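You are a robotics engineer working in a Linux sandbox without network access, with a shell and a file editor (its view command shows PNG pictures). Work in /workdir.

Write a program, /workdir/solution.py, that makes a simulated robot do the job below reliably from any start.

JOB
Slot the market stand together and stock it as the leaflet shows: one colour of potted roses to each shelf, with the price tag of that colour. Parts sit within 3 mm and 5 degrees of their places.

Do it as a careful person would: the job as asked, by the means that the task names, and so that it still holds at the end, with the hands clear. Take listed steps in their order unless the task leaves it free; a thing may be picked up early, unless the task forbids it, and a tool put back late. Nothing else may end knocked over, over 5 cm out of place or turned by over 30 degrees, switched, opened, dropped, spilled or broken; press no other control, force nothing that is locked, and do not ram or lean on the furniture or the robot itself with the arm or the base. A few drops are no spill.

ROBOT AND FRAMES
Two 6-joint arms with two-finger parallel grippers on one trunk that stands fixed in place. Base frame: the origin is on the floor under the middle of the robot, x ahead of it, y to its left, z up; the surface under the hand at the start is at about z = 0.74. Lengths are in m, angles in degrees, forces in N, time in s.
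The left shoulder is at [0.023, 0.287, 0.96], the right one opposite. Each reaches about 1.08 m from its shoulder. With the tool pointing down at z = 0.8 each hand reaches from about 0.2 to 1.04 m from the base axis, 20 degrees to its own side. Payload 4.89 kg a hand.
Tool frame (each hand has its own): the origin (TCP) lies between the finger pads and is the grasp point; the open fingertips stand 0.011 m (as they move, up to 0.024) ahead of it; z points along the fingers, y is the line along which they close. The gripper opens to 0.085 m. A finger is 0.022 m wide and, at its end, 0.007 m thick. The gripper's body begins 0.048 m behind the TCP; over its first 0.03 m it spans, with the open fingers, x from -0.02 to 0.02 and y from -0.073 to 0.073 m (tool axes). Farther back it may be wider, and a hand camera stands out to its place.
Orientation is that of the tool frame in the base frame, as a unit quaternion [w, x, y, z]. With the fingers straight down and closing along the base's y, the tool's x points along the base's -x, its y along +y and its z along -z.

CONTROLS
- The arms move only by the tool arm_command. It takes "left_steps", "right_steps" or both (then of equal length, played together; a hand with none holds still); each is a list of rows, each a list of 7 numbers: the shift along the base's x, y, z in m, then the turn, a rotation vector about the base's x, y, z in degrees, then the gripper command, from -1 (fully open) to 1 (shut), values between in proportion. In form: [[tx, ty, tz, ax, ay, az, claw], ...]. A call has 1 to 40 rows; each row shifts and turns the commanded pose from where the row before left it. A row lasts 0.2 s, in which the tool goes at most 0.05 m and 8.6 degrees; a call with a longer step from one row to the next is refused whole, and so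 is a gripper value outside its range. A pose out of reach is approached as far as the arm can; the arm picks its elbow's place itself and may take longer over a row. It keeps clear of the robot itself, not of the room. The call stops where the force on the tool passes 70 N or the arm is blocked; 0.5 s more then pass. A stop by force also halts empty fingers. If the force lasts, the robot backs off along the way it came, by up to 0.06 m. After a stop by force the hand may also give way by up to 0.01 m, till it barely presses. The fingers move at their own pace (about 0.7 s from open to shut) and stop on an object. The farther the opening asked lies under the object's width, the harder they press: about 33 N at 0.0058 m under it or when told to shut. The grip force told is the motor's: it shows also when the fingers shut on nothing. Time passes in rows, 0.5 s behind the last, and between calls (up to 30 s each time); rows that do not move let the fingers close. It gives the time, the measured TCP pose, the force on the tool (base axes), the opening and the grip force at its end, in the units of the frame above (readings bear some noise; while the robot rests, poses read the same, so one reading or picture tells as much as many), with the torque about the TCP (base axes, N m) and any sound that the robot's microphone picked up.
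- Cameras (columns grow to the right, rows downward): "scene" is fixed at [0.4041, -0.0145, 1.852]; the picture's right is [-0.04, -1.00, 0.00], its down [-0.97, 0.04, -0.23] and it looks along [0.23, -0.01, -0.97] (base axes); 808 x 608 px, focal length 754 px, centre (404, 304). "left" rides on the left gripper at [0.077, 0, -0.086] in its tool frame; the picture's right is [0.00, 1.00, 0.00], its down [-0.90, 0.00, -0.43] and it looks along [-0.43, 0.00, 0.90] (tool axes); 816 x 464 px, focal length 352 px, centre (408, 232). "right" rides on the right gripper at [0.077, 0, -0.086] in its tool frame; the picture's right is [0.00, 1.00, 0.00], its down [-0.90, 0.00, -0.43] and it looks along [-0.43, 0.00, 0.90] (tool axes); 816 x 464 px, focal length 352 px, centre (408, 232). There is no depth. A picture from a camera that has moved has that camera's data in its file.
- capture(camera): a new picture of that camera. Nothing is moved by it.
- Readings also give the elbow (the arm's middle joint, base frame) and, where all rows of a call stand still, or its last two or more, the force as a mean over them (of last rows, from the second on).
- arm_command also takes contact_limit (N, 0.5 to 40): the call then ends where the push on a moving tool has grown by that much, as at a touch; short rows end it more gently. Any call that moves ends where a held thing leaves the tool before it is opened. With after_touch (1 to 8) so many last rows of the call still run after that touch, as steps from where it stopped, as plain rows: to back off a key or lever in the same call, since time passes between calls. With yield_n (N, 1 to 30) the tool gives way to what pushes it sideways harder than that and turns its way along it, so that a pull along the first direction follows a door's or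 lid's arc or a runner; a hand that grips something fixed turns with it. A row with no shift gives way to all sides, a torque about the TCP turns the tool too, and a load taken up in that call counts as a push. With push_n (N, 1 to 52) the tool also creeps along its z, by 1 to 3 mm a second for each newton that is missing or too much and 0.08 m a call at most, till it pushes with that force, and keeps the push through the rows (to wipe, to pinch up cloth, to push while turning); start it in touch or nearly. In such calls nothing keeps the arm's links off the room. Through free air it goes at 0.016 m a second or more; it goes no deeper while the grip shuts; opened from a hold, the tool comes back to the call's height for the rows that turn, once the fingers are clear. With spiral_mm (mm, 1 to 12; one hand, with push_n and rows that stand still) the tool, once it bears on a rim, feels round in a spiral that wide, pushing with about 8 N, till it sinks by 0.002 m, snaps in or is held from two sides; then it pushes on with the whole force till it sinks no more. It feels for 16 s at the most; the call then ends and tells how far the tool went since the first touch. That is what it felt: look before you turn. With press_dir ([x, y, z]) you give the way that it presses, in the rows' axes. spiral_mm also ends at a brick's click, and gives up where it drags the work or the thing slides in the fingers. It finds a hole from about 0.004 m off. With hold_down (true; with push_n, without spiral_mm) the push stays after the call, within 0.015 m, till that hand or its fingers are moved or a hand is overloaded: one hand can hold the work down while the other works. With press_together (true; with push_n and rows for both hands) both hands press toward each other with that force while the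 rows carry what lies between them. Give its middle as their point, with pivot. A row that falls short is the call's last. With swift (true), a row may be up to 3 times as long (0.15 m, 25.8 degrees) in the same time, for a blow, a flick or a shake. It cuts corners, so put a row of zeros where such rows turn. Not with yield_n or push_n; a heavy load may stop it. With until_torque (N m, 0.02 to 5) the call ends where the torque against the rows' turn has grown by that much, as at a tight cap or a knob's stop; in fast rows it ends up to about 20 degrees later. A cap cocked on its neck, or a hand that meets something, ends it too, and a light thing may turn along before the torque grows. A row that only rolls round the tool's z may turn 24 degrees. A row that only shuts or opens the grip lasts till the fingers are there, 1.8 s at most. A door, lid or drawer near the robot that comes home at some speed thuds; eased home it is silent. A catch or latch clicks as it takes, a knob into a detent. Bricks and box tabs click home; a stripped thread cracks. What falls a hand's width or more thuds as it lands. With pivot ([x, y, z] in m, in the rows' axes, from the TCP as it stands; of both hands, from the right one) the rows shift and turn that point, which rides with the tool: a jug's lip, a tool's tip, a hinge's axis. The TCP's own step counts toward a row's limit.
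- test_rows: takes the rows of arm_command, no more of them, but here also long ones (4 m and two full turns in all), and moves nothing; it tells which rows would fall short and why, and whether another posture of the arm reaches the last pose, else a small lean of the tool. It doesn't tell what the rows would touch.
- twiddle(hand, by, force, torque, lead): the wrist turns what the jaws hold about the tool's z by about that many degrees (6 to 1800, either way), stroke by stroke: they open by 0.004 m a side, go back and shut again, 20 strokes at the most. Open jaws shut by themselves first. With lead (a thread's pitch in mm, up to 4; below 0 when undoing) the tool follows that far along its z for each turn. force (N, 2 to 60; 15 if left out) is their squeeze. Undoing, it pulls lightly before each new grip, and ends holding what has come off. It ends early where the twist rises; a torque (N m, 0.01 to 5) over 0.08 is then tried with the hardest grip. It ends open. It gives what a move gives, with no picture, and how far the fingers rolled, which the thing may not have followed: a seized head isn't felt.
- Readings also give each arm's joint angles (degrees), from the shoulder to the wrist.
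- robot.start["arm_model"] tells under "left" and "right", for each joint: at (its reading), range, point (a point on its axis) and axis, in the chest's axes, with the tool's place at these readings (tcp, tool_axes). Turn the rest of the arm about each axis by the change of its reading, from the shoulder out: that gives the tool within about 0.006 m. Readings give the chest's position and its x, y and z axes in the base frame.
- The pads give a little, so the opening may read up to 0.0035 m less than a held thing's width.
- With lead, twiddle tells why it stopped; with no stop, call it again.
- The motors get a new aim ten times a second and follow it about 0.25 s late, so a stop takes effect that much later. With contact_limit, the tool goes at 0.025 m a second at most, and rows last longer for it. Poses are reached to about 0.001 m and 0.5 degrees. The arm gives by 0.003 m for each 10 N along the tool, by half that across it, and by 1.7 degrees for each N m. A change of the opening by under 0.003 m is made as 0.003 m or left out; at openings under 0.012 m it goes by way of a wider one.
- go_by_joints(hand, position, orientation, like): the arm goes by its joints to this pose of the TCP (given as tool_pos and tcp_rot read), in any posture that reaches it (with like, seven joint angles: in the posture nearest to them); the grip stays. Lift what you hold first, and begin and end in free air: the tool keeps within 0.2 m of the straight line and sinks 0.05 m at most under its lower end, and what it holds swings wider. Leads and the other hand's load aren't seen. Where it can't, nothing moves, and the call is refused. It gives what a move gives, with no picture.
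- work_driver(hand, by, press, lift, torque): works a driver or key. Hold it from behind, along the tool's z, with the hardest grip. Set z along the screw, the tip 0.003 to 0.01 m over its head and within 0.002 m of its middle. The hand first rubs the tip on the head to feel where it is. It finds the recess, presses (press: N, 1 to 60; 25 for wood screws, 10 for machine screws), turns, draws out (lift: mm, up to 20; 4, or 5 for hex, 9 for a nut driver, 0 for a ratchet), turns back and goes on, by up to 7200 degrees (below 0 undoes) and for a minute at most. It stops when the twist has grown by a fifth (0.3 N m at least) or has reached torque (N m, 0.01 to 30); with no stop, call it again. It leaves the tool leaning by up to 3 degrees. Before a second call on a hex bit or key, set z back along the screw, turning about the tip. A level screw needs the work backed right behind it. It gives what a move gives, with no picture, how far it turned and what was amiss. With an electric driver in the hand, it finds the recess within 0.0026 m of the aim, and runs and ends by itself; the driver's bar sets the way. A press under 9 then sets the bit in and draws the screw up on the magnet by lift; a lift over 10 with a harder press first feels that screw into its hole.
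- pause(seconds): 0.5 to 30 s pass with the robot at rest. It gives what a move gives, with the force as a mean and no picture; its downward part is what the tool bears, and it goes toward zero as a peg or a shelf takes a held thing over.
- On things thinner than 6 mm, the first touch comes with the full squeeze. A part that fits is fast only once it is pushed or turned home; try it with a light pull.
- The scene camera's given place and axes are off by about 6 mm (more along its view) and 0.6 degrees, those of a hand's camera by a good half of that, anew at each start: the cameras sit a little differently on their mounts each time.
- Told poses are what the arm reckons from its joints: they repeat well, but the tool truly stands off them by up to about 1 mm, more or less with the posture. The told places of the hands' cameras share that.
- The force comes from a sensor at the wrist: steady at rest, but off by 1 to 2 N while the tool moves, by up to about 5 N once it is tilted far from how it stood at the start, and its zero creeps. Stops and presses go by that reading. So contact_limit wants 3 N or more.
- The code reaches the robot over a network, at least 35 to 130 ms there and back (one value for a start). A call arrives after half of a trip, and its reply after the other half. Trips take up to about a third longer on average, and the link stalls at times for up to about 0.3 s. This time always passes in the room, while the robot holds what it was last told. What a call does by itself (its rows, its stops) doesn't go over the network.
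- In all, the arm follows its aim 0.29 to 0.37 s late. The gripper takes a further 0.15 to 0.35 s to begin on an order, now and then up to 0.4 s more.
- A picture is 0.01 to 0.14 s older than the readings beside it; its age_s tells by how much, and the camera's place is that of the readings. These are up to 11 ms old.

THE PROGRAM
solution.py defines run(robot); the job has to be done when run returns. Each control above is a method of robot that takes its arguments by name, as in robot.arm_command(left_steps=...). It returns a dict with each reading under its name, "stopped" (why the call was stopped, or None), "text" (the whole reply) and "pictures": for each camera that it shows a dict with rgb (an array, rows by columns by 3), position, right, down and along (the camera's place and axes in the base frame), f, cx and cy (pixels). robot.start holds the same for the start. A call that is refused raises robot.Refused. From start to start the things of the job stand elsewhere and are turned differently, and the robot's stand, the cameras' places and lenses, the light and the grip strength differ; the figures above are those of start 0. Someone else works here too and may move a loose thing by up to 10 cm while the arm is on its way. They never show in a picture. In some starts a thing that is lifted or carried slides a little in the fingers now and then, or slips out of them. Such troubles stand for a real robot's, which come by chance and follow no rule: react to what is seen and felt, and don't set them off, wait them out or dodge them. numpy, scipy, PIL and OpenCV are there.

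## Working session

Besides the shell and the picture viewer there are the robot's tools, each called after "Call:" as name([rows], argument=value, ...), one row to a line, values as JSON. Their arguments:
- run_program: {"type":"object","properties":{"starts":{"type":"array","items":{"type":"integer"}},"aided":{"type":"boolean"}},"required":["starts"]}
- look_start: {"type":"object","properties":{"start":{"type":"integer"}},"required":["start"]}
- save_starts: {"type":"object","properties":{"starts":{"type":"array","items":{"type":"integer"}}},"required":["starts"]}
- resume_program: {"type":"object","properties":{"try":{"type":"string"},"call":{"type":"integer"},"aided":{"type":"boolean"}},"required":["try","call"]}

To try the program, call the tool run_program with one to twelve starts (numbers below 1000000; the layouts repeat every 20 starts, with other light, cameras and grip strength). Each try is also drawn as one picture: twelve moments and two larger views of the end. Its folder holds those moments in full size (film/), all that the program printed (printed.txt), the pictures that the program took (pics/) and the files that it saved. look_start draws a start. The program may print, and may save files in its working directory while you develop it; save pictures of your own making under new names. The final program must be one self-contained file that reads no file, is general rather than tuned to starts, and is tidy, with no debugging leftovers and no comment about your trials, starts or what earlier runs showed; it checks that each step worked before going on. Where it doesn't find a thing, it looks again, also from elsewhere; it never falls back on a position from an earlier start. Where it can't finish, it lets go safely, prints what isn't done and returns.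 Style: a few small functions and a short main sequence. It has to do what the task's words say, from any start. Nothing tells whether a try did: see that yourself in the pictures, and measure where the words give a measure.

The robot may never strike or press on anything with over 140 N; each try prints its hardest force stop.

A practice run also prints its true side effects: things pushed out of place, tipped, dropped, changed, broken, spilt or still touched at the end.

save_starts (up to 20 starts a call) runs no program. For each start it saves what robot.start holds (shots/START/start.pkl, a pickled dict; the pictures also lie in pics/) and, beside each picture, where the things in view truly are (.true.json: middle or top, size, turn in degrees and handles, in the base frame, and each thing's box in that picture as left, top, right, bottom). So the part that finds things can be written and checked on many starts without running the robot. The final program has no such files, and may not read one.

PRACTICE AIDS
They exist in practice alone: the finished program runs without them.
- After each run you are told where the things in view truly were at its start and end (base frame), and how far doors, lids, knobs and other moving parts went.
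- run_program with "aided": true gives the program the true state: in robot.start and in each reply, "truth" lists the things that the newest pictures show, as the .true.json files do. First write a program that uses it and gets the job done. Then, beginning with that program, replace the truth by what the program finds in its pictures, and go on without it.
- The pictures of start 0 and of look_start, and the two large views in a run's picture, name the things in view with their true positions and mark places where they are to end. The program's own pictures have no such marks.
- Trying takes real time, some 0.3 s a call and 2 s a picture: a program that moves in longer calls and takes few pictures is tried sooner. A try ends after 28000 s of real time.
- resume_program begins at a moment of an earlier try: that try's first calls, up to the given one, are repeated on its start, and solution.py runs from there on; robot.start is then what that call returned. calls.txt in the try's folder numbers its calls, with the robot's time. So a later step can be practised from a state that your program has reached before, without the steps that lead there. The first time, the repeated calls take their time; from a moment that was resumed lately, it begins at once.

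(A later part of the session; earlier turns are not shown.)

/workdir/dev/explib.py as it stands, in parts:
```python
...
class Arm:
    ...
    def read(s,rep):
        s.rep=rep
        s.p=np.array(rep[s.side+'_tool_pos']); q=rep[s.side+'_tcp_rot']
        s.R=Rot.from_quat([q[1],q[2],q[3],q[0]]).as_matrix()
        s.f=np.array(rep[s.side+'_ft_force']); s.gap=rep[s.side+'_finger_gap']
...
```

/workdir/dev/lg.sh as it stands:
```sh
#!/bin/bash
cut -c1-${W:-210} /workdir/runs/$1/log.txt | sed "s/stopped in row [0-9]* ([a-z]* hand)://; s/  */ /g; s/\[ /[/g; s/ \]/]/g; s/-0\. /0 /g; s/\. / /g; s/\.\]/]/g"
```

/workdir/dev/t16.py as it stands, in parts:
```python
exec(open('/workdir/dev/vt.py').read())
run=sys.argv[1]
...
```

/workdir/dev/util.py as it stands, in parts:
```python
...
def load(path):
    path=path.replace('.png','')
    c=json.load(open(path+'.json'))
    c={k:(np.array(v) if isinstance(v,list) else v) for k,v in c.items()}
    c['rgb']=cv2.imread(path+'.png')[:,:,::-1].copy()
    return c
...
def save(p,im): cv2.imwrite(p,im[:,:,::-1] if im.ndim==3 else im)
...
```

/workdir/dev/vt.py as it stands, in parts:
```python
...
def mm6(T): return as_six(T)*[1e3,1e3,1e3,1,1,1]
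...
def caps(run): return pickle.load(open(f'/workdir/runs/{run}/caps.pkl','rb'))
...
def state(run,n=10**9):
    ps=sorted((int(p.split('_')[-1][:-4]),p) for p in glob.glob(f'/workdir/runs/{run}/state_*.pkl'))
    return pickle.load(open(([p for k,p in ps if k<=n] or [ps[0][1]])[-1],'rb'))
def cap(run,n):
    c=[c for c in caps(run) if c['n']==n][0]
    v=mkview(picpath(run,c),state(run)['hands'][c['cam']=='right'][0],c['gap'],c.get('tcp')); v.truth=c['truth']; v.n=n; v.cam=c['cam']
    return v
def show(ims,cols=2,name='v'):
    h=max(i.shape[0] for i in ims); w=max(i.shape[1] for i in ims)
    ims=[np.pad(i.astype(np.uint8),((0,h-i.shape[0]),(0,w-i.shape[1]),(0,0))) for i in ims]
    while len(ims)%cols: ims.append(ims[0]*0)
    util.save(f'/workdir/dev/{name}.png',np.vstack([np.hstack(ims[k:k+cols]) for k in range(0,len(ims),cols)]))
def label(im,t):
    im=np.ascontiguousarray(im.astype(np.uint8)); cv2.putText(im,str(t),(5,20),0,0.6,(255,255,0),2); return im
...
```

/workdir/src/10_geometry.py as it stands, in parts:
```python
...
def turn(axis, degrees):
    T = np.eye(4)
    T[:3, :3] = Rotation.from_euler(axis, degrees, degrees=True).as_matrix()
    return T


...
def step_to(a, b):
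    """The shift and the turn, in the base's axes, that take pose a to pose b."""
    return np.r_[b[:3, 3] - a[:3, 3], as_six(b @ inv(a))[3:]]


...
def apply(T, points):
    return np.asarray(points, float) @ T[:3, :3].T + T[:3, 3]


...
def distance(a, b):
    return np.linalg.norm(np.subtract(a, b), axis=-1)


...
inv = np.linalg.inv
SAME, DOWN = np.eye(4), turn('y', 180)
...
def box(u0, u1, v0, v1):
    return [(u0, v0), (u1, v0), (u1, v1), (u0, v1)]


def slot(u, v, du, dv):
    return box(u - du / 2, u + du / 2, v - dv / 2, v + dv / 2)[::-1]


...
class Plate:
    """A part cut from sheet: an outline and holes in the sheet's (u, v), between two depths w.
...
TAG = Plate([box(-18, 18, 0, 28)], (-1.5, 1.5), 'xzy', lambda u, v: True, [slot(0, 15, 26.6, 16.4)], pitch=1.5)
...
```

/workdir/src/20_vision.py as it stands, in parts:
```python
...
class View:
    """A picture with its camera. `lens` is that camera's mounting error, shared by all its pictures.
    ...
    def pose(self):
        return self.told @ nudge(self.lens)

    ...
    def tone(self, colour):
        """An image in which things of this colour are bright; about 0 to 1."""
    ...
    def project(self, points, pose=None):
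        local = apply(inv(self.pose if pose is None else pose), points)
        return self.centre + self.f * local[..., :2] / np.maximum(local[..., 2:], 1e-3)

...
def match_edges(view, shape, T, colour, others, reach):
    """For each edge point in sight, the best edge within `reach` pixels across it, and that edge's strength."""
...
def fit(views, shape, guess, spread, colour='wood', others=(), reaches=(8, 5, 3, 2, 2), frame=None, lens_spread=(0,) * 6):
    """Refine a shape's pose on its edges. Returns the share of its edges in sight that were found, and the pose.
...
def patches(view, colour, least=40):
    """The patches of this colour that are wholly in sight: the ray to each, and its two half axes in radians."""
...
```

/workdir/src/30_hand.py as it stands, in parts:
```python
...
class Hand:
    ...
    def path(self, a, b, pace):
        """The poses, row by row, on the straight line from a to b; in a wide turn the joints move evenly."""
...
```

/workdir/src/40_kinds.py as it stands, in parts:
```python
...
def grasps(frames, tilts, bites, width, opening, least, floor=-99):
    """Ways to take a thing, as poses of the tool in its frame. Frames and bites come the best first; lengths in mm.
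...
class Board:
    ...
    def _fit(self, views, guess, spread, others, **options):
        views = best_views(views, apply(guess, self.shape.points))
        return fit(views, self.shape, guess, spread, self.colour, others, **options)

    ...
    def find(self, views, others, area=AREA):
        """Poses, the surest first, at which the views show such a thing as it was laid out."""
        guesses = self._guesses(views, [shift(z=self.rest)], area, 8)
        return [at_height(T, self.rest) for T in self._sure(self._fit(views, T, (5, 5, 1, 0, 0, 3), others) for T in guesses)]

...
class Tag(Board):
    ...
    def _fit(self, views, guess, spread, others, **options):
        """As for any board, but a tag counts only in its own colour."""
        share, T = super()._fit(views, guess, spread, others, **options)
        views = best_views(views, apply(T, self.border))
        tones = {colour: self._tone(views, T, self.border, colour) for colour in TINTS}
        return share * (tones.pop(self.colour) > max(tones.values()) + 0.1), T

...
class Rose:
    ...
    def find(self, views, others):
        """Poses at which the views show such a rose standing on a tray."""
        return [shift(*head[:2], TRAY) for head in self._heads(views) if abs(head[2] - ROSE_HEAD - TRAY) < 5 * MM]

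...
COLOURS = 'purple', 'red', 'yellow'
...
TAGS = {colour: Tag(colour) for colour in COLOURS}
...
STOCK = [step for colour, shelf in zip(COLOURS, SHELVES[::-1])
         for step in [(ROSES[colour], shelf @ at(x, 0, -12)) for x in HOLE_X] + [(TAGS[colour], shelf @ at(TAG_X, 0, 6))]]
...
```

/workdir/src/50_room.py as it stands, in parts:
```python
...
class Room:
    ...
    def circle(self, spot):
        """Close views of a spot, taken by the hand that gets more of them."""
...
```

```bash
cd /workdir; cat > dev/tags.py <<'E'
import sys,glob,re,os
kind=sys.argv[2] if len(sys.argv)>2 else 'tag'
for r in sorted(glob.glob(f'/workdir/runs/{sys.argv[1]}*')):
    f=False; line=''
    for l in open(r+'/log.txt'):
        l=re.sub(r' +',' ',l).replace('[ ','[').replace(' ]',']').replace('-0. ','0 ').replace('. ',' ').replace('.]',']').strip()
        n=l.split()[0][1:]; l=l.split('] ',1)[1] if '] ' in l else l
        if l.startswith('====='): f=kind in l; continue
        if not f: continue
        if l.startswith('plan') and 'grasp' in l: g=l.split('grasp ')[1].split(' tool')[0]
        elif l.startswith('confirm'):
            if line: print(line)
            line=f"{os.path.basename(r)[9:]} {n} {l.split()[1][0]} g{g}"
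        elif l.startswith('in_hand'): line+=f' H{n}'+l[l.find('['):]
        elif l.startswith('inserted'): line+=' I'+l.split('calls ')[1].replace('early ','e')
        elif l.startswith('over_seat'): line+=f' S{n}'+(l[l.find('['):] if '[' in l else 'None')
        elif l.startswith('TROUBLE'): line+=' !'
    if line: print(line)
E
python3 dev/tags.py 016
```

```text
21 164 p g[0 -10 40 24 -24 88] H168[-0.1 0.1 -0.1 0 -0.1 -0.1] I11 [0.1 0.2 5.6 0.3 0 0] e5.8 S183[0.1 0.5 -3 0.1 -0.1 -0.1] miss 3.1 ! S192None ! ! ! ! !
21 269 r g[0 -10 40 24 -24 88] H273[-0.1 0.2 0 0 -0.1 0.1] I2 [-0.1 0.7 5.2 0 -0.2 0.2] e4.6 S279[0.1 1.1 -0.4 0.4 0.1 -0.3] miss 1.3
21 317 y g[0 0 39 0 0 90] H321[-0.6 -0.1 -0.1 0.2 0 -0.6] I7 [-0.8 1.2 3.1 -0.2 -0.3 -0.1] e2.8 S332[-0.2 0.3 -0.3 -1.1 0.1 -0.3] miss 0.9 ! ! ! ! ! !
22 168 p g[0 -5 42 12 -12 89] H172[0.4 0.1 0.1 -0.1 0 0.1] I2 [0 0 2.7 0 0.3 -0.1] e1.9 S178[-0.3 0.3 -1.9 -0.2 -0.1 0.2] miss 2.0
22 216 r g[0 0 39 0 0 90] H220[-1.1 0.1 1.7 -0.1 -1.4 0.2] I6 [0.6 1.1 1.2 0.3 -0.1 0.3] e0.9 S230[0.1 0.1 -0.2 0.3 -0.3 -0.1] miss 0.3
22 268 y g[0 0 39 0 0 90] H272[-0.4 -0.2 0 0.1 -0.1 -0.5] I2 [0 0.2 3.9 0.2 0 0.2] e3.0 S278[-0.4 -0.9 2.5 -0.1 -0.2 -0.2] miss 2.8
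24 182 p g[0 0 39 0 0 90] H186[-0.9 -0.3 1.9 0 -5.5 -0.2] I13 [0.6 2.1 2.8 0 -0.1 0.1] e2.3 S203[-0.1 -0.2 0.9 -0.2 0.1 0.2] miss 1.0
24 241 r g[0 0 39 0 0 90] H245[0 -0.3 -0.1 0 -0.1 0.2] I2 [0.5 -0.1 3.8 -0.1 0 -0.1] e3.2 S251[0.3 -0.4 0.1 -1.8 -0.2 -0] miss 0.5
24 298 y g[0 0 39 0 0 90] H302[0.5 -0.2 -0.1 0 0.2 0] I4 [0.2 -0.1 3.5 0.2 -0.3 0.4] e2.8 S310[0.1 0 0.7 -1.1 -0.2 0.2] miss 1.0
28 164 p g[0 -5 42 12 -12 89] H168[0.3 -0.2 0.1 0.1 -0.1 -0.3] I2 [0.1 -0.2 3.1 -0.1 0.2 0.2] e2.8 S174[0.1 0.2 -1.8 -0.4 -0.1 0.5] miss 1.9
28 212 r g[0 0 39 0 0 90] H216[-2.2 -0.2 3.2 0.1 -6.4 0.1] I2 [0.2 0.1 6.2 0 0.1 -0.1] e0.4 S222None ! S231None ! ! ! ! !
28 269 y g[0 0 39 0 0 90] H273[-0.2 0 -0.1 -0.1 0 0.3] I2 [0.2 -0.2 3.9 -0.1 0.1 0] e3.0 S279[-0.3 0.1 -0.8 -0.7 0 0] miss 1.0 ! ! ! ! ! !
31 160 p g[-4 0 38 0 -15 0] I2 [-0.4 -0.2 -0.1 -0.1 0.1 0] e0.0
31 169 p g[0 0 39 0 0 90] H173[0.3 0.1 0 0 -0.2 -0] I4 [0.4 0.3 4.4 -0.1 0.2 0] e3.9 S181[-0.1 1.1 -2.4 0.3 -0.1 -0] miss 2.6
31 219 r g[0 0 39 0 0 90] H223[1.9 0.1 0.7 0 -0.2 0] I8 [-1.2 0 3.7 -0.3 0.1 -0.2] e3.7 S235[0.2 -0.1 -1.3 -1.1 0 -0.4] miss 1.4
31 273 y g[0 0 39 0 0 90] H277[0.2 0.2 0.1 -0.1 -0.1 0.2] I2 [0.6 -0.8 3.7 0.2 -0.2 -0] e3.1 S283[0 -0.5 2.2 -0.5 -0.1 -0] miss 2.3
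32 150 p g[0 0 39 0 0 90] H154[-0.3 0.4 0.4 -0.1 -2.7 -0.1] I5 [1.2 0.2 3.4 0.1 0.1 0.1] e3.7 S163[-0.2 0.8 -2.2 0.4 -0.1 -0.1] miss 2.4
32 201 r g[0 0 39 0 0 90] H205[0.2 0.4 0.1 -0.1 0 0.1] I7 [-0.1 0.4 3.4 0 0.3 0] e3.3 S216[-0.3 0 -1.8 -0.8 -0.3 0.1] miss 2.0
32 254 y g[0 0 39 0 0 90] H258[0.4 0.3 0.2 0 0 -0.2] I8 [-0.7 0.1 3.2 0 0 0.3] e3.2 S270[-0.1 -0.3 -0.1 -0.5 -0.3 0.1] miss 0.4
33 200 p g[-4 0 38 0 -15 0] I2 [0.8 -1 -0.1 0.2 -0.2 0] e0.0
33 209 p g[0 0 39 0 0 90] H213[-0.2 -0.1 0.4 0.1 -2.7 -0.1] I2 [0.5 -0.4 3.8 0.3 0.1 0.1] e3.1 S219[-0.1 0.6 -2.4 0.6 0 -0] miss 2.5
33 257 r g[0 0 39 0 0 90] H261[0.8 -0.2 0.1 0 0.1 0.1] I2 [0 0.2 4.1 -0.1 0.1 -0.1] e3.5 S267[0.1 0.4 -1.2 -0.5 -0.2 0] miss 1.4
33 316 y g[0 0 39 0 0 90] H320[-0.7 -0.2 2.3 0.1 0.8 -0] I2 [0.3 -0.4 1.8 0.3 0.1 0.1] e2.6 S326[0.1 -0.4 -0.2 -0.5 -0.2 -0] miss 0.5
34 174 p g[-4 0 38 0 -15 0] I2 [0.6 -0.3 -0.1 0.1 0.1 -0] e0.0
34 183 p g[0 0 39 0 0 90] H187[-0.5 -0.1 0.3 0 -1.3 -0] I2 [0.4 -0.5 3.4 -0.2 -0.3 0] e3.4 S193[0 0.6 -0.9 0.1 -0.2 -0] miss 1.1
34 231 r g[0 0 39 0 0 90] H235[0.2 -0.1 0 0 0 0.2] I2 [0.2 0.3 3.9 0.2 0.1 -0.1] e3.3 S241[-0.2 0.4 -0.9 -0.2 -0.2 0.1] miss 1.1
34 279 y g[0 0 39 0 0 90] H283[0 -0.1 0 0 0.1 -0.1] I2 [-0.2 0.2 4.7 0.2 0 0.1] e3.5 S289[0 -0.2 0.6 -0.7 -0.1 0] miss 0.7
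35 160 p g[0 -5 42 12 12 -89] H164e ! H166[0.9 0.4 0.2 -0.1 0 0.2] I5 [1.2 -0.5 3.9 0.1 0.1 0.3] e3.2 S175[0.1 -0.7 -3.1 -0.8 -0.1 0.5] miss 3.2 ! S186[-0.5 0.7 0.1 1.3 0.4 0.8] miss 1.0
35 224 r g[0 0 39 0 0 90] H228[0.7 0.5 0.1 -0.1 -0.1 0.3] I4 [0 0.1 3.1 -0.1 0.4 -0] e2.9 S236[-0.2 0.2 -1.3 -0.7 -0.1 -0.1] miss 1.5
35 274 y g[0 0 39 0 0 90] H278[0.4 0.4 0 0 0.1 -0.3] ! H298[0.9 0 -0.4 0.1 3.1 -0.3] I4 [0 -0.2 5.9 0.3 0 0.3] e5.2 S306[0 -0.1 0.5 -0.8 0 -0.2] miss 0.6
37 397 p g[0 0 39 0 0 90] H401[0.3 0 -1.1 0 -3.8 -0.3] I5 [1 0.2 6.4 0.2 0 -0.1] e6.2 S410[-0.3 0.9 -2.5 0.4 0.4 0.1] miss 2.8
37 448 r g[0 0 39 0 0 90] H452[0.5 0 0.1 0 0 -0] I4 [-0.1 -0.2 4.1 0 0.1 0] e4.1 S460[0.2 0 -1 -1 -0.1 -0] miss 1.2
37 498 y g[0 0 39 0 0 90] H502[0.5 0 0.1 0 0.1 -0.1] I2 [0.1 0.1 4.1 -0.3 0.1 0.1] e4.1 S508[0.1 0.2 0.5 -0.5 -0.1 -0] miss 0.6
38 353 p g[-4 0 38 0 -15 0] I2 [-0.2 -0.9 0.3 0 -0.1 -0.1] e0.0
38 362 p g[0 0 39 0 0 90] H366[-0.9 -0.1 1.4 0.1 -2.5 -0.1] I4 [0.5 -0.3 3 -0.2 0.2 0.1] e2.8 S374[0.2 0.8 -2.8 0.1 -0.2 -0.2] miss 3.0 ! S385[0 -0.9 -1.3 -2 0.9 1.1] miss 1.7
38 423 r g[0 0 39 0 0 90] H427[0.8 -0.1 0.1 0 0.1 0.2] I7 [-0.9 1 2.6 -0.1 0.1 -0.1] e3.0 S438[-0.3 -0.2 -1.6 -0.8 -0.2 0] miss 1.8
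38 476 y g[0 0 39 0 0 90] H480[0.6 -0.1 0.2 0 0.2 0] ! H500[1.2 0 -0.2 0 4.1 -0.1] ! H520[0 0 -0.1 0 0.1 -0] I5 [1.3 0.2 4.4 0 0.1 0.2] e4.4 S529[-0.2 -0.2 0.1 -0.5 -0.1 -0] miss 0.3
39 168 p g[0 0 39 0 0 90] H172[-0.1 0.3 0 0 -0.1 0.1] I4 [0.2 -0.2 3.2 0.3 -0.1 0.3] e2.9 S180[0.3 0.9 -1.9 0.2 -0.1 0.1] miss 2.2
39 218 r g[0 0 39 0 0 90] H222[0.4 0.4 0.2 -0.1 -0.1 -0.1] I2 [-0.1 0.4 4.2 -0.3 -0.3 0.1] e2.9 S228[-0.2 0.5 -1.4 -0.1 -0.1 -0.2] miss 1.6
39 266 y g[0 0 39 0 0 90] H270[0.4 0.3 0.2 0 0 -0.1] I2 [-0.8 -0.1 4.2 0 -0.1 0.1] e2.9 S276[0.1 -0.2 -0.3 -0.3 -0.1 -0.1] miss 0.4
```

```bash
cd /workdir; W=110 dev/lg.sh 016_start38 | awk '/===== yellow tag/{f=1} f{print; n++} n>68{exit}' | sed 's/gap 36.0//'; W=200 dev/lg.sh 016_start38 | grep calib
```

```text
[474 869] ===== yellow tag [78 -62 32]
[474 869] plan 2.5 right at [846 -369 758 89] grasp [0 0 39 0 0 90] tool [846 -369 797
[476 873] capture right
[476 873] confirm yellow tag q0.93 [0.1 0.6 0 0 0 -0.3]
[477 877] r 15 CL5 [845.7 -369.4 797.6] F [-0.2 0.3 0.5] gap 42.4 
[478 879] r 1 [845.7 -369.4 797.7] F [0 0.2 0.4]  
[480 882] capture right
[480 882] in_hand yellow tag [0.6 -0.1 0.2 0 0.2 0]
[480 882] stand 1 q0.84 [0.06 0.07 0.02]
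[481 885] r 9 CL5 e [0.1 0.4 14.1 0.1 0.3 0.2] F [-0.1 -0.3 0.9]  
[482 887] r 6 CL4 e [0.1 0.3 9.4 0.1 0.3 0.2] F [0.2 0 0.6]  TOUCH
[483 889] r 6 e [0.4 -0.2 9.7 -0.2 -0.4 -0.4] F [-0.9 0 6.7]  
[484 890] r 6 e [1.5 0.1 9.8 -0.2 -0.4 -0.4] F [-0.9 0 6.4]  
[485 892] r 6 e [1 1 9.5 -0.2 -0.5 -0.5] F [1.6 0.8 3.7]  
[486 894] r 6 e [-0.3 0.9 8.4 -0.4 -0.3 -0.5] F [-0.8 -1 3.1]  
[487 896] r 6 e [-1 -0.1 8.1 -0.4 -0.5 -0.4] F [0.8 1.4 3.2]  
[488 898] r 6 e [-0.1 -1 9.2 -0.2 -0.3 -0.4] F [-1.4 0.2 5.6]  
[489 900] r 6 e [0.9 -0.6 9.3 -0.2 -0.4 -0.4] F [-0.9 -0.2 6.3]  
[490 902] r 6 e [2.7 -0.4 9.2 -0.4 -0.5 -0.5] F [0.5 0.1 4.7]  
[491 904] r 6 e [2.3 1.8 9 -0.4 -0.4 -0.5] F [0.7 -0.4 3.9]  
[492 906] r 6 e [1 2.7 9.1 -0.4 -0.4 -0.5] F [-0.6 -0.1 5]  
[493 908] r 6 e [-0.6 2.2 9.2 -0.4 -0.4 -0.4] F [-0.7 -0.6 5]  
[494 910] r 6 e [-1.5 1.2 9 -0.4 -0.4 -0.5] F [-0.8 0.4 5]  
[495 912] r 6 e [-2.2 -1.1 8.9 -0.4 -0.4 -0.5] F [-0.7 0.2 4.3]  
[496 914] r 6 e [-0.5 -2 8.8 -0.5 -0.4 -0.5] F [-0.1 0.2 5.4]  
[497 916] r 6 e [0.8 -2.9 8.8 -0.4 -0.4 -0.5] F [-0.6 0.1 4.1]  
[498 918] r 6 e [2.3 -1.5 8.8 -0.4 -0.3 -0.4] F [-0.7 -0.1 3.9]  
[498 918] TROUBLE in insert it does not go in None
[500 920] capture right
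[500 920] in_hand yellow tag [1.2 0 -0.2 0 4.1 -0.1]
[500 920] stand 1 q0.83 [-0.32 -0.14 -0.01]
[501 923] r 9 CL5 e [0 -0.1 14.1 0 0 -0.4] F [-0.3 0.2 0.6]  
[502 924] r 5 CL4 e [0.2 -0.1 8 0 0 -0.4] F [-1.5 -0.3 0.8]  TOUCH
[503 926] r 6 e [0.1 0.2 6.5 0 0 0.2] F [-0.3 -0.4 0.9]  
[504 928] r 6 e [0.9 0.3 8.9 -0.1 0 0.2] F [-1.9 -0.2 5.3]  
[505 930] r 6 e [0.6 1.3 8.6 0 0 0.2] F [-1 -0.3 5.3]  
[506 932] r 6 e [0.1 0.6 7.8 0 -0.2 0.2] F [-0.9 -1.2 3.5]  
[507 934] r 6 e [-0.3 -0.3 8.1 0 -0.2 0.2] F [-0.4 -0.4 6.4]  
[508 936] r 6 e [-0.1 -0.8 7.8 0.1 0 0.2] F [-0.9 0.4 4.4]  
[509 938] r 6 e [0.9 -0.5 8.8 -0.1 0 0.2] F [-1.7 0.5 6.5]  
[510 940] r 6 e [2.6 -0.1 8.9 -0.1 -0.2 0.2] F [-1.3 -0.6 6.9]  
[511 942] r 6 e [2 1.7 8.9 -0.1 0 0.2] F [-1.8 0.3 6.7]  
[512 944] r 6 e [1 2.7 9 0.1 -0.2 0.2] F [-1 -0.5 6.4]  
[513 946] r 6 e [-0.9 2.2 8.7 0 -0.2 0.2] F [-0.8 -0.8 6.5]  
[514 948] r 6 e [-1.6 1.3 8.9 0 -0.2 0.2] F [-0.9 0.4 7.4]  
[515 950] r 6 e [-1.9 -1 8.7 0 0 0.2] F [-1.9 -1.3 6.4]  
[516 952] r 6 e [-0.7 -1.8 8.5 0 -0.4 0.2] F [2.3 -0.3 6]  
[517 954] r 6 e [0.5 -2.5 8.4 0 -0.2 0.2] F [0.1 0.3 5.9]  
[518 956] r 6 e [1.8 -1 8 0 -0.2 0.2] F [-0.5 0.6 4.7]  
[518 956] TROUBLE in insert it does not go in None
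[520 958] capture right
[520 958] in_hand yellow tag [0 0 -0.1 0 0.1 -0]
[520 958] stand 1 q0.80 [-0.01 0.18 0.02]
[521 961] r 9 CL5 e [0 0.3 14 0 0.1 0.2] F [0.1 -0.6 0.2]  
[522 962] r 5 CL4 e [0.3 0 8.6 0 0.1 0.2] F [-0.4 -0.2 1.1]  TOUCH
[523 964] r 6 e [0.4 0.1 8.5 0 0 0.2] F [-0.6 -0.1 5]  
[524 966] r 6 e [1.2 0.3 6.3 0 0.1 0.2] F [0.3 -0.3 0.9]  
[525 968] r 2 CL4 e [1.3 0.2 4.4 0 0.1 0.2] F [-0.5 0.6 0.6]  
[525 968] inserted yellow tag calls 5 [1.3 0.2 4.4 0 0.1 0.2] early 4.4
[526 969] r 1 [703.6 -202.1 834] F [-0.4 0.8 0.7] gap 41.2 
[529 972] capture right
[529 972] stand 1 q0.85 [-0.2 0.01 -0.08]
[529 972] over_seat yellow tag [-0.2 -0.2 0.1 -0.5 -0.1 -0] miss 0.3
[529 972] ===== review
[531 976] r 1 [733.6 -124.1 960.7] F [-0.3 -0.5 0.1] gap 85.2 
[532 976] capture right
[534 978] capture right
[536 981] capture right
[538 985] capture right
[13 22] calib left 6 [765.06 -124.73 758 -89.95] [0.13 -0.33 -2.38 0.23 0.16 -0.31] bound 0.530
[30 53] calib right 8 [764.78 -124.45 758 -89.98] [-5.32 3.63 5.74 0.07 -0.05 -0.27] bound 0.780
```

```bash
cd /workdir; cat > dev/t17.py <<'E'
exec(open('/workdir/dev/vt.py').read())
ims=[]
for a in sys.argv[1:]:
    s,n,col,gi=a.split(':'); v=cap('016_start'+s,int(n)); kind=TAGS[{c[0]:c for c in COLOURS}[col]]
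    g=kind.grasps[int(gi)]; held=inv(g.pose)
    share,T=kind._fit([v],v.tool@held,(0.6,0.5,0.3,0.3,0.3,0.7),(),frame=v.tool)
    print(a,'share %.2f'%share,(step_to(held,inv(v.tool)@T)*[1e3,1e3,1e3,1,1,1]).round(1))
    pts,pix,ac,st=match_edges(v,TAG,T,kind.colour,(),3)
    p0=v.project(apply(T,pts)); c=p0.mean(0).astype(int); S=5
    x0,y0=c[0]-80,c[1]-55
    for img in (v.rgb,np.repeat((v.tone(kind.colour)[...,None]*200+50),3,2)):
        im=cv2.resize(img[y0:y0+100,x0:x0+160].clip(0,255).astype(np.uint8),None,fx=S,fy=S,interpolation=cv2.INTER_CUBIC)
        for p,q,k in zip(p0,pix,st):
            f=lambda p:tuple(((p-(x0,y0)+0.5)*S-0.5).round().astype(int).tolist())
            cv2.circle(im,f(p),2,(0,255,0),-1)
            if k>0.03: cv2.circle(im,f(q),2,(0,255,255),-1)
        ims.append(label(im,a))
show(ims)
E
python3 dev/t17.py 28:216:r:0 24:186:p:0 33:320:y:0
```

```text
28:216:r:0 share 0.61 [ 1.1 -0.2  0.4  0.   0.   0.1]
24:186:p:0 share 0.65 [ 0.9 -0.3  0.1  0.1 -0.1 -0.3]
33:320:y:0 share 0.68 [ 0.9 -0.1  0.1  0.   0.1 -0.1]
```

View /workdir/dev/v.png

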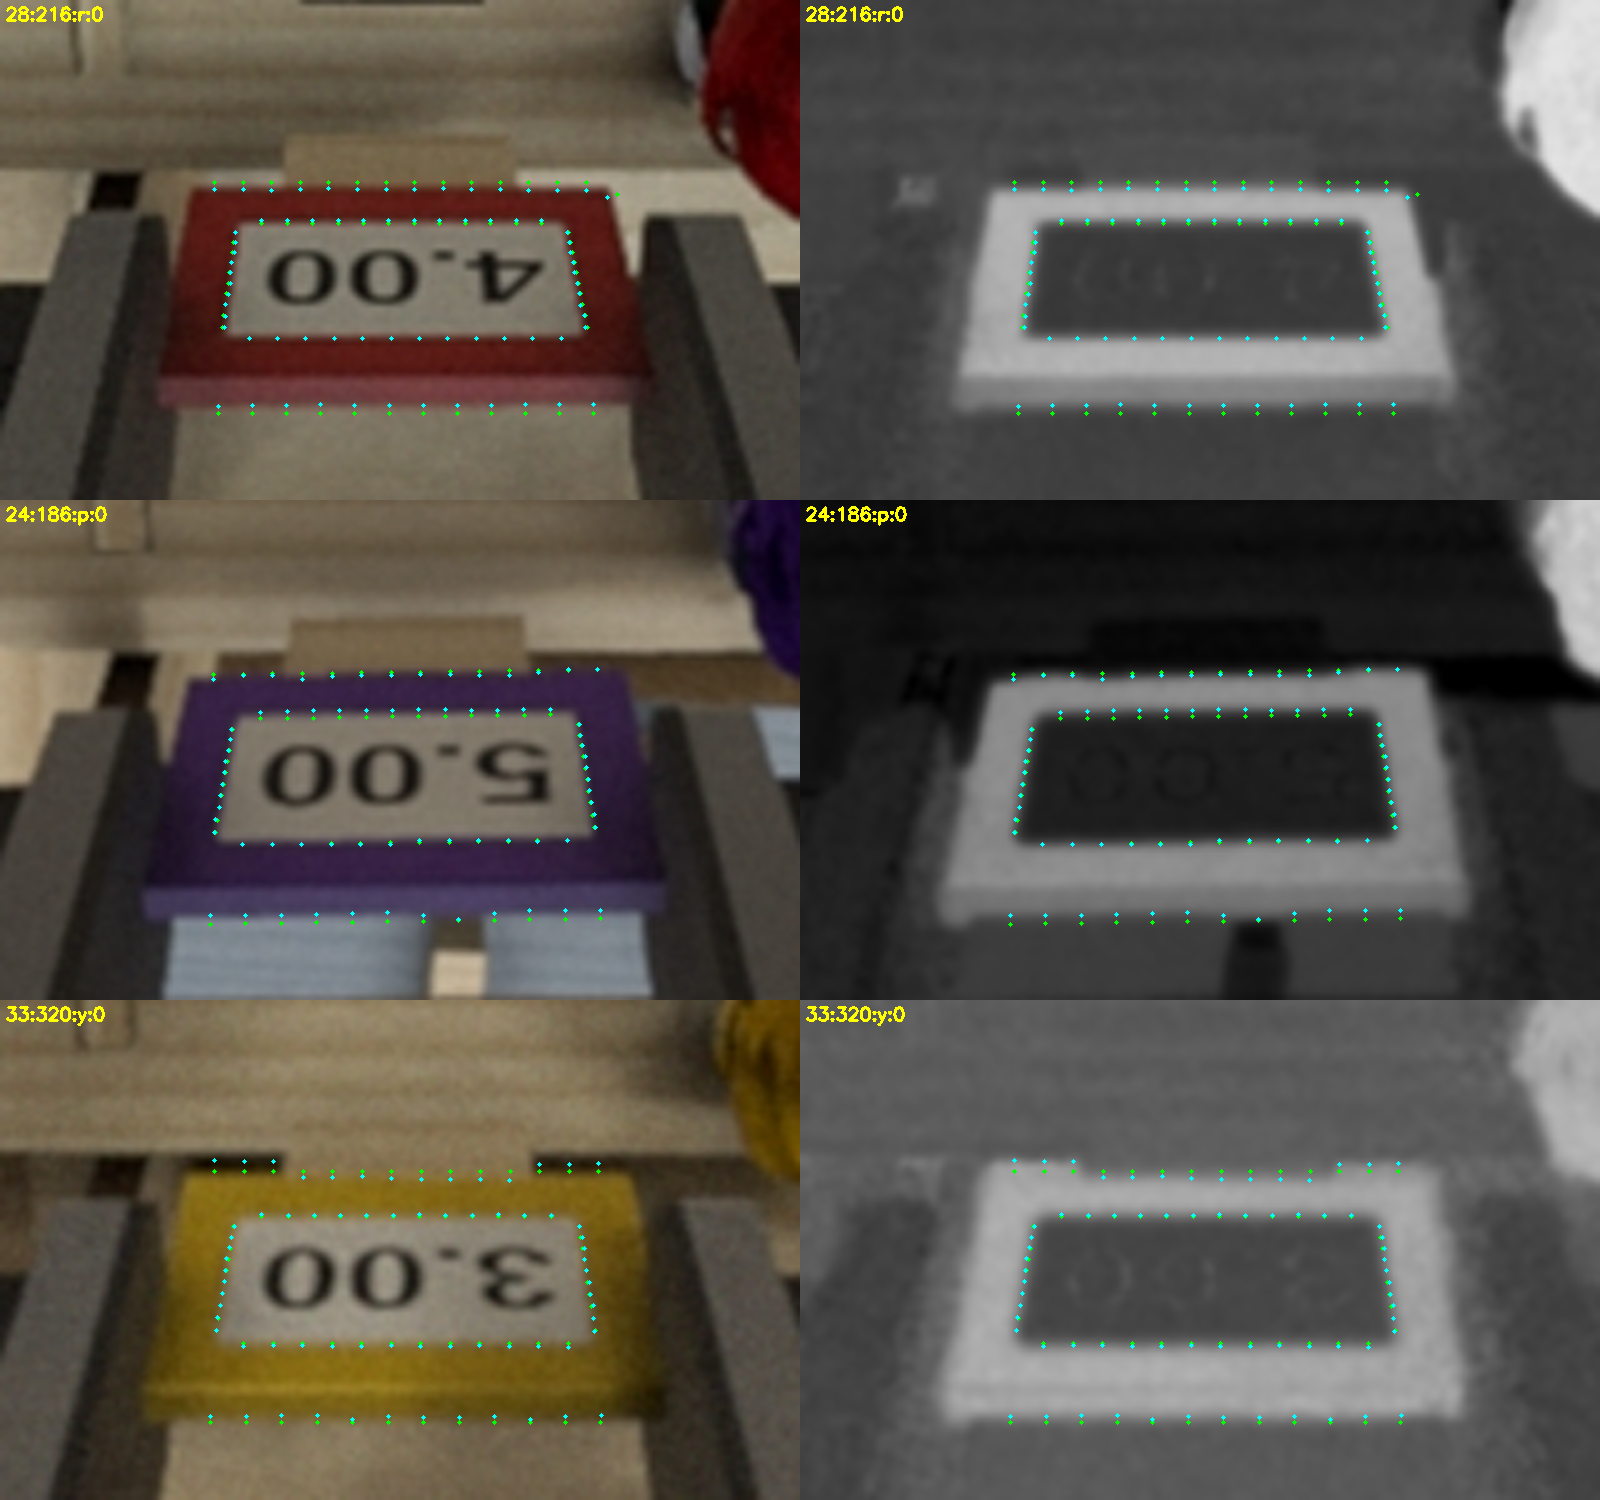

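```bash
cd /workdir; cat > dev/t18.py <<'E'
exec(open('/workdir/dev/vt.py').read())
import re,copy
# collect (run, n, colour, mode)
items=[]
for r in sorted(glob.glob('/workdir/runs/016_start*')):
    run=os.path.basename(r); g=None
    for l in open(r+'/log.txt'):
        m=re.match(r'\[(\d+) \d+\]\s+(\w+) (\w+) tag',l)
        if ' plan ' in l and 'grasp' in l: g=np.array(l.split('grasp [')[1].split(']')[0].split(),float)
        if m and m[2] in('in_hand','over_seat','confirm'): items.append((run,int(m[1]),m[3],m[2],g))
out=[]
for run,n,col,mode,g in items:
    cs=[c for c in caps(run) if c['n']==n]
    if not cs: continue
    v=cap(run,n); out.append((run,n,col,mode,g,v,state(run,n)['stand']))
    v.tones={}; v.rgb=v.rgb.astype(np.uint8); v.truth=None
pickle.dump([(a,b,c,d,e,v.__dict__,s) for a,b,c,d,e,v,s in out],open('/tmp/tagviews.pkl','wb'))
print(len(out))
E
python3 dev/t18.py
cat > dev/t19.py <<'E'
exec(open('/workdir/dev/vt.py').read())
import copy
D=pickle.load(open('/tmp/tagviews.pkl','rb'))
def mk(d):
    v=View.__new__(View); v.__dict__=dict(d); v.rgb=v.rgb.astype(np.float32); v.tones={}; return v
def darkshape(w=18,h=28,lw=26.6,lh=16.4,lz=15):
    s=Plate([box(-w,w,0,h)],(-1.5,1.5),'xzy',lambda u,v:True,[slot(0,lz,lw,lh)],pitch=1.5); return s
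_ve=visible_edges
def visible_edges(view,shape,T,colour,others):
    p,px,ac,sg=_ve(view,shape,T,colour,others)
    return p,px,ac,(sg*0 if getattr(shape,'anysign',0) else sg)
DK=darkshape(); DK.anysign=1
acc={}
for run,n,col,mode,g,d,stand in D:
    if mode!='in_hand': continue
    v=mk(d); kind=TAGS[col]
    gr=min(kind.grasps,key=lambda q:np.abs(mm6(q.pose@DOWN)-g).sum()); held=inv(gr.pose); G=v.tool@held
    s1,T1=fit([v],TAG,G,(0.5,1,0.5,2,0.3,0.7),col,frame=G)
    s2,T2=fit([v],DK,T1,(0.5,1,1,2,0.3,0.7),'wood',frame=T1,reaches=(2,2,2))
    pts,pix,ac,st=match_edges(v,DK,T2,'wood',(),2); r=((pix-v.project(apply(T2,pts)))*ac).sum(1)
    z=pts[:,2]*1e3; x=np.abs(pts[:,0])*1e3
    grp={'bot':z<0.1,'top':z>27.9,'lb':abs(z-6.8)<0.1,'lt':abs(z-23.2)<0.1,'ls':abs(x-13.3)<0.1}
    e={k:np.median(r[m&(st>0.05)]) if (m&(st>0.05)).sum()>2 else np.nan for k,m in grp.items()}
    print(run[9:],n,col[0],'%.2f'%s1,mm6(inv(G)@T1).round(1),'%.2f'%s2,mm6(inv(G)@T2).round(1),np.array(list(e.values())).round(2))
    for k in e: acc.setdefault(k,[]).append(e[k])
print({k:np.nanmedian(a).round(2) for k,a in acc.items()})
E
python3 dev/t19.py
```

```text
164
21 168 p 0.81 [-0.1 -0.6  0.3  0.8 -0.1  0.1] 1.00 [-0.1 -0.6  0.   0.9 -0.1  0.1] [-0.1  -0.37  0.09 -0.37 -0.33]
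21 273 r 0.95 [-0.2 -0.7 -0.7  1.3  0.  -0.1] 0.97 [-0.2 -0.4 -1.1  0.   0.  -0.1] [-0.03 -0.06 -0.   -0.05 -0.21]
21 321 y 0.92 [ 0.1  0.1 -0.3 -0.  -0.1  0.6] 0.83 [ 0.2  1.  -1.4  0.7 -0.3  1.1] [-0.1    nan -0.01 -0.02 -0.33]
22 172 p 0.80 [-0.1  0.1 -0.5  2.7  0.1 -0.1] 1.00 [-0.1  1.  -1.8  1.3  0.1 -0.2] [ 0.06 -0.13  0.19  0.05 -0.49]
22 220 r 0.77 [-0.1 -0.9 -0.8  2.   0.  -0.4] 1.00 [-0.1 -0.  -2.5  1.5  0.1 -0.6] [ 0.09 -0.01  0.22 -0.06 -0.64]
22 272 y 0.93 [ 0.1 -0.6 -0.4  0.5 -0.1  0.4] 0.93 [ 0.3  0.4 -1.7  0.7 -0.2  1. ] [ 0.18 -0.01  0.06 -0.13 -0.42]
24 186 p 0.69 [ 0.3 -0.8  0.   0.7 -0.1  0.3] 0.93 [ 0.3 -0.2 -1.5  0.3 -0.   0.3] [-0.01 -0.06  0.01 -0.08 -0.38]
24 245 r 0.77 [ 0.2 -1.6 -0.1  1.3  0.  -0.2] 1.00 [ 0.2 -1.1 -1.5  0.5  0.1 -0.3] [ 0.04 -0.15  0.06 -0.24 -0.4 ]
24 302 y 0.94 [ 0.2 -2.1 -0.4 -0.6  0.  -0. ] 1.00 [ 0.2 -0.9 -1.8  0.2  0.   0.2] [-0.57 -0.31 -0.03 -0.22 -0.47]
28 168 p 0.76 [ 0.2 -0.6 -0.1  1.  -0.1  0.4] 1.00 [ 0.1  0.2 -1.3  0.6 -0.1  0.6] [ 0.08  0.02  0.09 -0.   -0.39]
28 216 r 0.65 [ 0.2 -0.4 -0.4  1.5  0.  -0.1] 1.00 [ 0.2  0.3 -2.3  1.1 -0.  -0. ] [-0.01  0.1   0.06 -0.01 -0.57]
28 273 y 0.76 [-0.  -0.5 -0.3 -0.3  0.1 -0.3] 0.87 [-0.1  0.6 -1.3  0.9  0.1 -0.4] [-0.01 -0.1  -0.04 -0.12 -0.45]
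31 173 p 0.66 [-0.1 -0.7 -0.1  3.3 -0.   0.3] 1.00 [-0.1 -0.3 -1.4  0.5 -0.   0. ] [ 0.08 -0.27  0.38 -0.13 -0.43]
31 223 r 0.88 [-0.3 -0.8 -0.8  1.5 -0.   0. ] 0.86 [-0.7 -1.1 -0.7  0.8 -0.  -0. ] [-0.06 -0.27 -0.1  -0.39 -0.12]
31 277 y 0.93 [-0.2 -0.9 -0.5  1.   0.  -0.2] 0.97 [-0.3  0.1 -1.8  0.8  0.1 -0.7] [ 0.14 -0.31  0.05 -0.17 -0.42]
32 154 p 0.75 [-0.4 -0.1 -0.4  3.  -0.   0. ] 1.00 [-0.4  0.6 -1.9  0.8 -0.  -0.2] [ 0.09  0.05  0.12  0.07 -0.43]
32 205 r 0.83 [-0.3 -1.6 -0.7  1.7 -0.   0.1] 0.97 [-0.4 -0.8 -2.2  0.2 -0.   0.1] [-0.18  0.05 -0.03 -0.   -0.46]
32 258 y 0.79 [-0.3 -0.3 -0.5  0.1 -0.1  0.2] 1.00 [-0.3  1.1 -1.9  0.8 -0.1  0.4] [ 0.61  0.02  0.04 -0.05 -0.54]
33 213 p 0.71 [ 0.1 -0.8 -0.5  3.2 -0.   0.1] 1.00 [ 0.1 -0.  -2.2  0.7  0.  -0. ] [-0.26 -0.1   0.07 -0.05 -0.44]
33 261 r 0.71 [ 0.2 -0.5 -0.5  1.3 -0.   0.1] 0.97 [ 0.2  0.8 -1.8  1.2 -0.   0.2] [ 0.33 -0.12  0.3  -0.27 -0.51]
33 320 y 0.71 [ 0.1 -0.9 -0.1 -0.3  0.   0. ] 1.00 [ 0.1  0.1 -1.1  0.6  0.   0. ] [ 0.09 -0.21 -0.02 -0.33 -0.35]
34 187 p 0.77 [ 0.1 -0.8 -0.2  1.9  0.   0. ] 1.00 [ 0.1 -0.4 -1.2  0.4  0.  -0. ] [ 0.2  -0.01  0.43  0.07 -0.22]
34 235 r 0.86 [ 0.1 -1.2 -0.4  0.7  0.  -0.2] 0.96 [ 0.1 -0.5 -1.6 -0.1  0.  -0.2] [-0.07 -0.24 -0.02 -0.32 -0.41]
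34 283 y 0.86 [ 0.1  0.3 -0.3 -0.3 -0.   0.1] 1.00 [ 0.1  1.4 -1.3  0.7 -0.   0.3] [ 0.38 -0.35  0.08 -0.38 -0.42]
35 164 p 0.73 [ 0.4  1.1 -0.  -1.9  0.  -0.4] 1.00 [ 0.5  1.  -1.2 -0.  -0.  -0.5] [ 0.01  0.07  0.35  0.01 -0.29]
35 166 p 0.72 [ 0.4  1.1 -0.  -1.9  0.  -0.3] 1.00 [ 0.4  1.  -1.2  0.1 -0.  -0.5] [ 0.08 -0.06  0.4  -0.07 -0.27]
35 228 r 0.79 [-0.4 -1.  -0.5  1.6 -0.  -0.1] 0.92 [-0.4 -0.1 -2.   0.3  0.1 -0.4] [-0.3  -0.16 -0.28 -0.29 -0.56]
35 278 y 0.79 [-0.4 -1.4 -0.1 -1.1 -0.1  0.4] 0.97 [-0.3 -0.1 -1.2  0.6 -0.1  0.8] [ 0.25 -0.21  0.1  -0.21 -0.38]
35 298 y 0.85 [-0.3 -1.9  0.  -2.7 -0.1  0.2] 0.89 [-0.3 -1.1 -1.1 -3.  -0.1  0.8] [-0.8  -0.13 -0.23 -0.19 -0.32]
37 401 p 0.66 [-0.   0.4  0.5  3.5 -0.   0.2] 1.00 [ 0.   0.9 -0.7  1.1 -0.   0.3] [ 0.07  0.02  0.19  0.05 -0.33]
37 452 r 0.72 [-0.  -0.7 -0.   1.1 -0.   0.1] 0.97 [-0.   0.2 -1.1  0.3  0.   0. ] [ 0.27 -0.01  0.06 -0.07 -0.35]
37 502 y 0.86 [-0.  -1.4 -0.2 -1.1 -0.  -0. ] 0.96 [ 0.  -0.4 -1.4 -0.3 -0.   0.3] [-0.68  0.1  -0.17 -0.06 -0.4 ]
38 366 p 0.67 [ 0.1  0.4 -0.4  3.1 -0.   0. ] 1.00 [ 0.1  1.2 -2.2  0.4 -0.  -0.2] [-0.12 -0.01  0.05  0.07 -0.44]
38 427 r 0.62 [ 0.1 -1.3 -0.7  2.7 -0.   0. ] 0.95 [ 0.  -0.7 -2.5  0.8 -0.1  0.2] [ 0.21 -0.07  0.33 -0.05 -0.54]
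38 480 y 0.72 [ 0.1 -1.6 -0.6 -0.7 -0.   0. ] 0.96 [ 0.1 -0.  -2.2  0.8 -0.   0. ] [ 0.36 -0.21  0.12 -0.25 -0.63]
38 500 y 0.78 [ 0.1 -2.4 -0.5 -3.4 -0.   0. ] 0.99 [ 0.  -1.3 -1.8 -3.8 -0.   0.1] [-0.7  -0.24  0.03 -0.33 -0.46]
38 520 y 0.61 [ 0.1 -2.5 -0.2 -4.1  0.   0. ] 1.00 [ 0.  -2.1 -1.6 -6.3 -0.   0. ] [ 0.3  -0.07  0.27 -0.22 -0.34]
39 172 p 0.76 [-0.3 -0.8 -0.6  2.3 -0.   0.3] 1.00 [-0.2 -0.2 -1.9  0.8 -0.1  0.2] [ 0.05 -0.04  0.14 -0.07 -0.42]
39 222 r 0.92 [-0.3 -0.3 -0.7  1.1  0.   0. ] 0.96 [-0.3  0.6 -2.1  0.5 -0.1  0.4] [ 0.08  0.02  0.12 -0.04 -0.47]
39 270 y 0.83 [-0.4  0.1 -0.6  0.5 -0.1  0.1] 1.00 [-0.3  1.4 -2.1  0.9 -0.1  0.2] [ 0.28 -0.13  0.05 -0.25 -0.57]
{'bot': np.float64(0.07), 'top': np.float64(-0.07), 'lb': np.float64(0.06), 'lt': np.float64(-0.07), 'ls': np.float64(-0.42)}
```

```bash
cd /workdir; cat > dev/t20.py <<'E'
src=open('/workdir/dev/t19.py').read(); exec(src[:src.index('acc={}')])
for dims in [(18,28,25.9,16.4,15),(18,28,25.9,16.0,15),(18,27.7,25.9,16.0,14.9),(18,27.7,25.7,16.0,14.9)]:
  DK=darkshape(*dims); DK.anysign=1; lw,lh,lz=dims[2:]
  acc={}; res={}
  for run,n,col,mode,g,d,stand in D:
    if mode=='confirm': continue
    v=mk(d); kind=TAGS[col]
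    if mode=='in_hand':
        gr=min(kind.grasps,key=lambda q:np.abs(mm6(q.pose@DOWN)-g).sum()); held=inv(gr.pose); G=v.tool@held
        if G[:3,1]@(v.eye-G[:3,3])>0: G=G@turn('z',180)
    else:
        G=stand@[T for k,T in STOCK if k is kind][0]
    s1,T1=fit([v],TAG,G,(0.5,1,0.5,2,0.3,0.7),col,frame=G)
    s2,T2=fit([v],DK,T1,(0.5,2,2,2,0.3,0.7),'wood',frame=T1,reaches=(2,2,2))
    if s2<0.7: continue
    pts,pix,ac,st=match_edges(v,DK,T2,'wood',(),2); r=((pix-v.project(apply(T2,pts)))*ac).sum(1)
    z=pts[:,2]*1e3; x=np.abs(pts[:,0])*1e3
    grp={'bot':z<0.1,'top':z>dims[1]-.1,'lb':abs(z-lz+lh/2)<0.01,'lt':abs(z-lz-lh/2)<0.01,'ls':abs(x-lw/2)<0.01,'side':x>17.9}
    e={k:np.median(r[m&(st>0.05)]) if (m&(st>0.05)).sum()>2 else np.nan for k,m in grp.items()}
    res.setdefault((mode,col),[]).append(np.r_[mm6(inv(G)@T2)[1:4],list(e.values())])
  print(dims)
  for k in sorted(res): a=np.array(res[k]); print('  ',k,len(a),np.nanmedian(a,0).round(2),(1.48*np.nanmedian(np.abs(a-np.nanmedian(a,0)),0))[:3].round(2))
E
python3 dev/t20.py 2>/dev/null
```

```text
(18, 28, 25.9, 16.4, 15)
   ('in_hand', 'purple') 13 [-1.   -0.    1.16  0.06  0.01  0.1   0.05  0.04  0.57] [0.6  0.8  0.37]
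   ('in_hand', 'red') 12 [-0.71 -0.84  1.03  0.02 -0.03  0.03  0.01  0.02  0.27] [0.85 0.86 0.51]
   ('in_hand', 'yellow') 15 [-0.7  -0.39  1.21  0.14 -0.09  0.03 -0.1   0.02  0.41] [1.34 0.77 0.17]
   ('over_seat', 'purple') 26 [ 0.13 -0.49  0.52  0.08  0.1   0.13  0.08  0.29  0.22] [0.41 0.6  0.49]
   ('over_seat', 'red') 25 [ 0.07 -0.63 -0.14  0.03  0.08  0.05  0.12  0.2   0.18] [0.3  0.62 0.44]
   ('over_seat', 'yellow') 22 [-0.    0.03  0.23  0.03  0.05 -0.1  -0.01  0.08  0.06] [0.22 0.38 0.34]
(18, 28, 25.9, 16.0, 15)
   ('in_hand', 'purple') 13 [-1.   -0.02  0.93  0.13  0.12  0.38  0.24  0.05  0.55] [0.6  0.79 0.31]
   ('in_hand', 'red') 12 [-0.74 -0.91  0.77  0.11  0.11  0.19  0.18  0.03  0.27] [0.86 0.87 0.51]
   ('in_hand', 'yellow') 15 [-0.75 -0.48  0.63  0.27  0.05  0.11  0.06  0.04  0.46] [1.18 0.78 0.45]
   ('over_seat', 'purple') 26 [ 0.1  -0.46  0.32  0.12  0.15  0.29  0.17  0.28  0.23] [0.42 0.6  0.42]
   ('over_seat', 'red') 25 [ 0.01 -0.66 -0.24  0.07  0.12  0.13  0.22  0.22  0.17] [0.29 0.65 0.21]
   ('over_seat', 'yellow') 22 [ 0.   -0.03  0.19  0.06  0.09 -0.01  0.07  0.09  0.04] [0.29 0.35 0.4 ]
(18, 27.7, 25.9, 16.0, 14.9)
   ('in_hand', 'purple') 13 [-1.13  0.19  0.63  0.12  0.01  0.36  0.09  0.03  0.58] [0.57 0.87 0.37]
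   ('in_hand', 'red') 12 [-0.87 -0.7   0.45  0.08 -0.04  0.17  0.04  0.01  0.36] [0.82 0.88 0.56]
   ('in_hand', 'yellow') 15 [-0.84 -0.28  0.53  0.27 -0.08  0.11 -0.05  0.02  0.5 ] [1.3  0.73 0.25]
   ('over_seat', 'purple') 26 [ 0.07 -0.39  0.12  0.12  0.08  0.25  0.12  0.28  0.21] [0.42 0.6  0.32]
   ('over_seat', 'red') 25 [-0.01 -0.43 -0.29  0.06  0.08  0.13  0.15  0.22  0.17] [0.3  0.55 0.22]
   ('over_seat', 'yellow') 23 [-0.01  0.01 -0.    0.05  0.04 -0.03  0.03  0.08  0.05] [0.37 0.39 0.46]
(18, 27.7, 25.7, 16.0, 14.9)
   ('in_hand', 'purple') 13 [-1.47  0.88  0.94  0.12  0.02  0.35  0.11  0.06  0.57] [0.38 0.84 0.42]
   ('in_hand', 'red') 12 [-1.26 -0.01  0.76  0.09 -0.    0.15  0.06  0.05  0.55] [0.8  0.78 0.52]
   ('in_hand', 'yellow') 15 [-1.31  0.41  0.75  0.29 -0.04  0.1  -0.03  0.06   nan] [1.39 0.76 0.29]
   ('over_seat', 'purple') 27 [-0.   -0.3   0.09  0.11  0.08  0.24  0.11  0.4   0.23] [0.36 0.53 0.36]
   ('over_seat', 'red') 25 [-0.09 -0.4  -0.28  0.06  0.09  0.12  0.15  0.33  0.2 ] [0.29 0.57 0.25]
   ('over_seat', 'yellow') 22 [-0.12  0.29  0.04  0.06  0.04 -0.04  0.04  0.22  0.11] [0.38 0.57 0.41]
```

```bash
cd /workdir; W=150 dev/lg.sh 016_start37 | sed -n '/^\[36 76\] stray/,/rescan/p' | head -12; W=150 dev/lg.sh 016_start38 | sed -n '/^\[32 70\] stray/,/rescan/p' | head -12; cat > dev/t21.py <<'E'
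exec(open('/workdir/dev/vt.py').read())
run=sys.argv[1]; p=np.array(eval(sys.argv[2]))*1e-3; col=sys.argv[3]
ims=[];ts=[]
for n in map(int,sys.argv[4:]):
    v=cap(run,n); c=v.project(p).astype(int); x0,y0=max(c[0]-50,0),max(c[1]-45,0)
    ims.append(label(cv2.resize(v.rgb[y0:y0+90,x0:x0+100].clip(0,255).astype(np.uint8),None,fx=4,fy=4),n))
    t=v.tone(col)[y0:y0+90,x0:x0+100]; im=np.repeat((t[...,None]*255).clip(0,255),3,2); im[t>0.48,0]=0
    ts.append(cv2.resize(im.astype(np.uint8),None,fx=4,fy=4))
    print(n,[((s*distance(p,v.eye)*1e3).round(1),round(1e3*np.linalg.norm(np.cross(p-v.eye,r)),1)) for r,s in patches(v,col) if np.linalg.norm(np.cross(p-v.eye,r))<0.04])
show(ims+ts,len(ims))
E
```

```text
[36 76] stray purple [795 -529 778]
[38 79] capture right
[40 82] capture right
[42 86] capture right
[42 86] rescan 3 [795 -529 778] 0s {'purple rose': [[593, -223, 758, 0]], 'red rose': [[661, -218, 758, 0], [607, -335, 758, 0]], 'yellow rose': 
[32 70] stray purple [933 -564 778]
[34 74] capture right
[36 79] capture right
[38 84] capture right
[40 87] capture right
[40 87] rescan 4 [933 -564 778] 0s {'purple rose': [[629, -360, 758, 0], [686, -425, 758, 0]], 'red rose': [[784, -314, 758, 0], [700, -288, 758,
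```

```bash
cd /workdir; python3 dev/t21.py 016_start37 795,-531,756 purple 38 40 42; cp dev/v.png dev/v1.png; python3 dev/t21.py 016_start38 933,-566,756 purple 34 36 38 40; python3 -c "
from PIL import Image
a=Image.open('dev/v1.png');b=Image.open('dev/v.png');c=Image.new('RGB',(1600,1440));c.paste(a,(0,0));c.paste(b,(0,720));c.save('dev/v.png')"
```

```text
38 [(array([13.4,  9.3]), np.float64(4.2))]
40 [(array([13.1,  9.4]), np.float64(4.3))]
42 [(array([14. , 11.3]), np.float64(4.5))]
34 [(array([14.1,  7.2]), np.float64(13.3))]
36 [(array([14. ,  9.4]), np.float64(11.4))]
38 [(array([12.8,  4.1]), np.float64(15.6))]
40 [(array([14.7,  8.2]), np.float64(13.8))]
```

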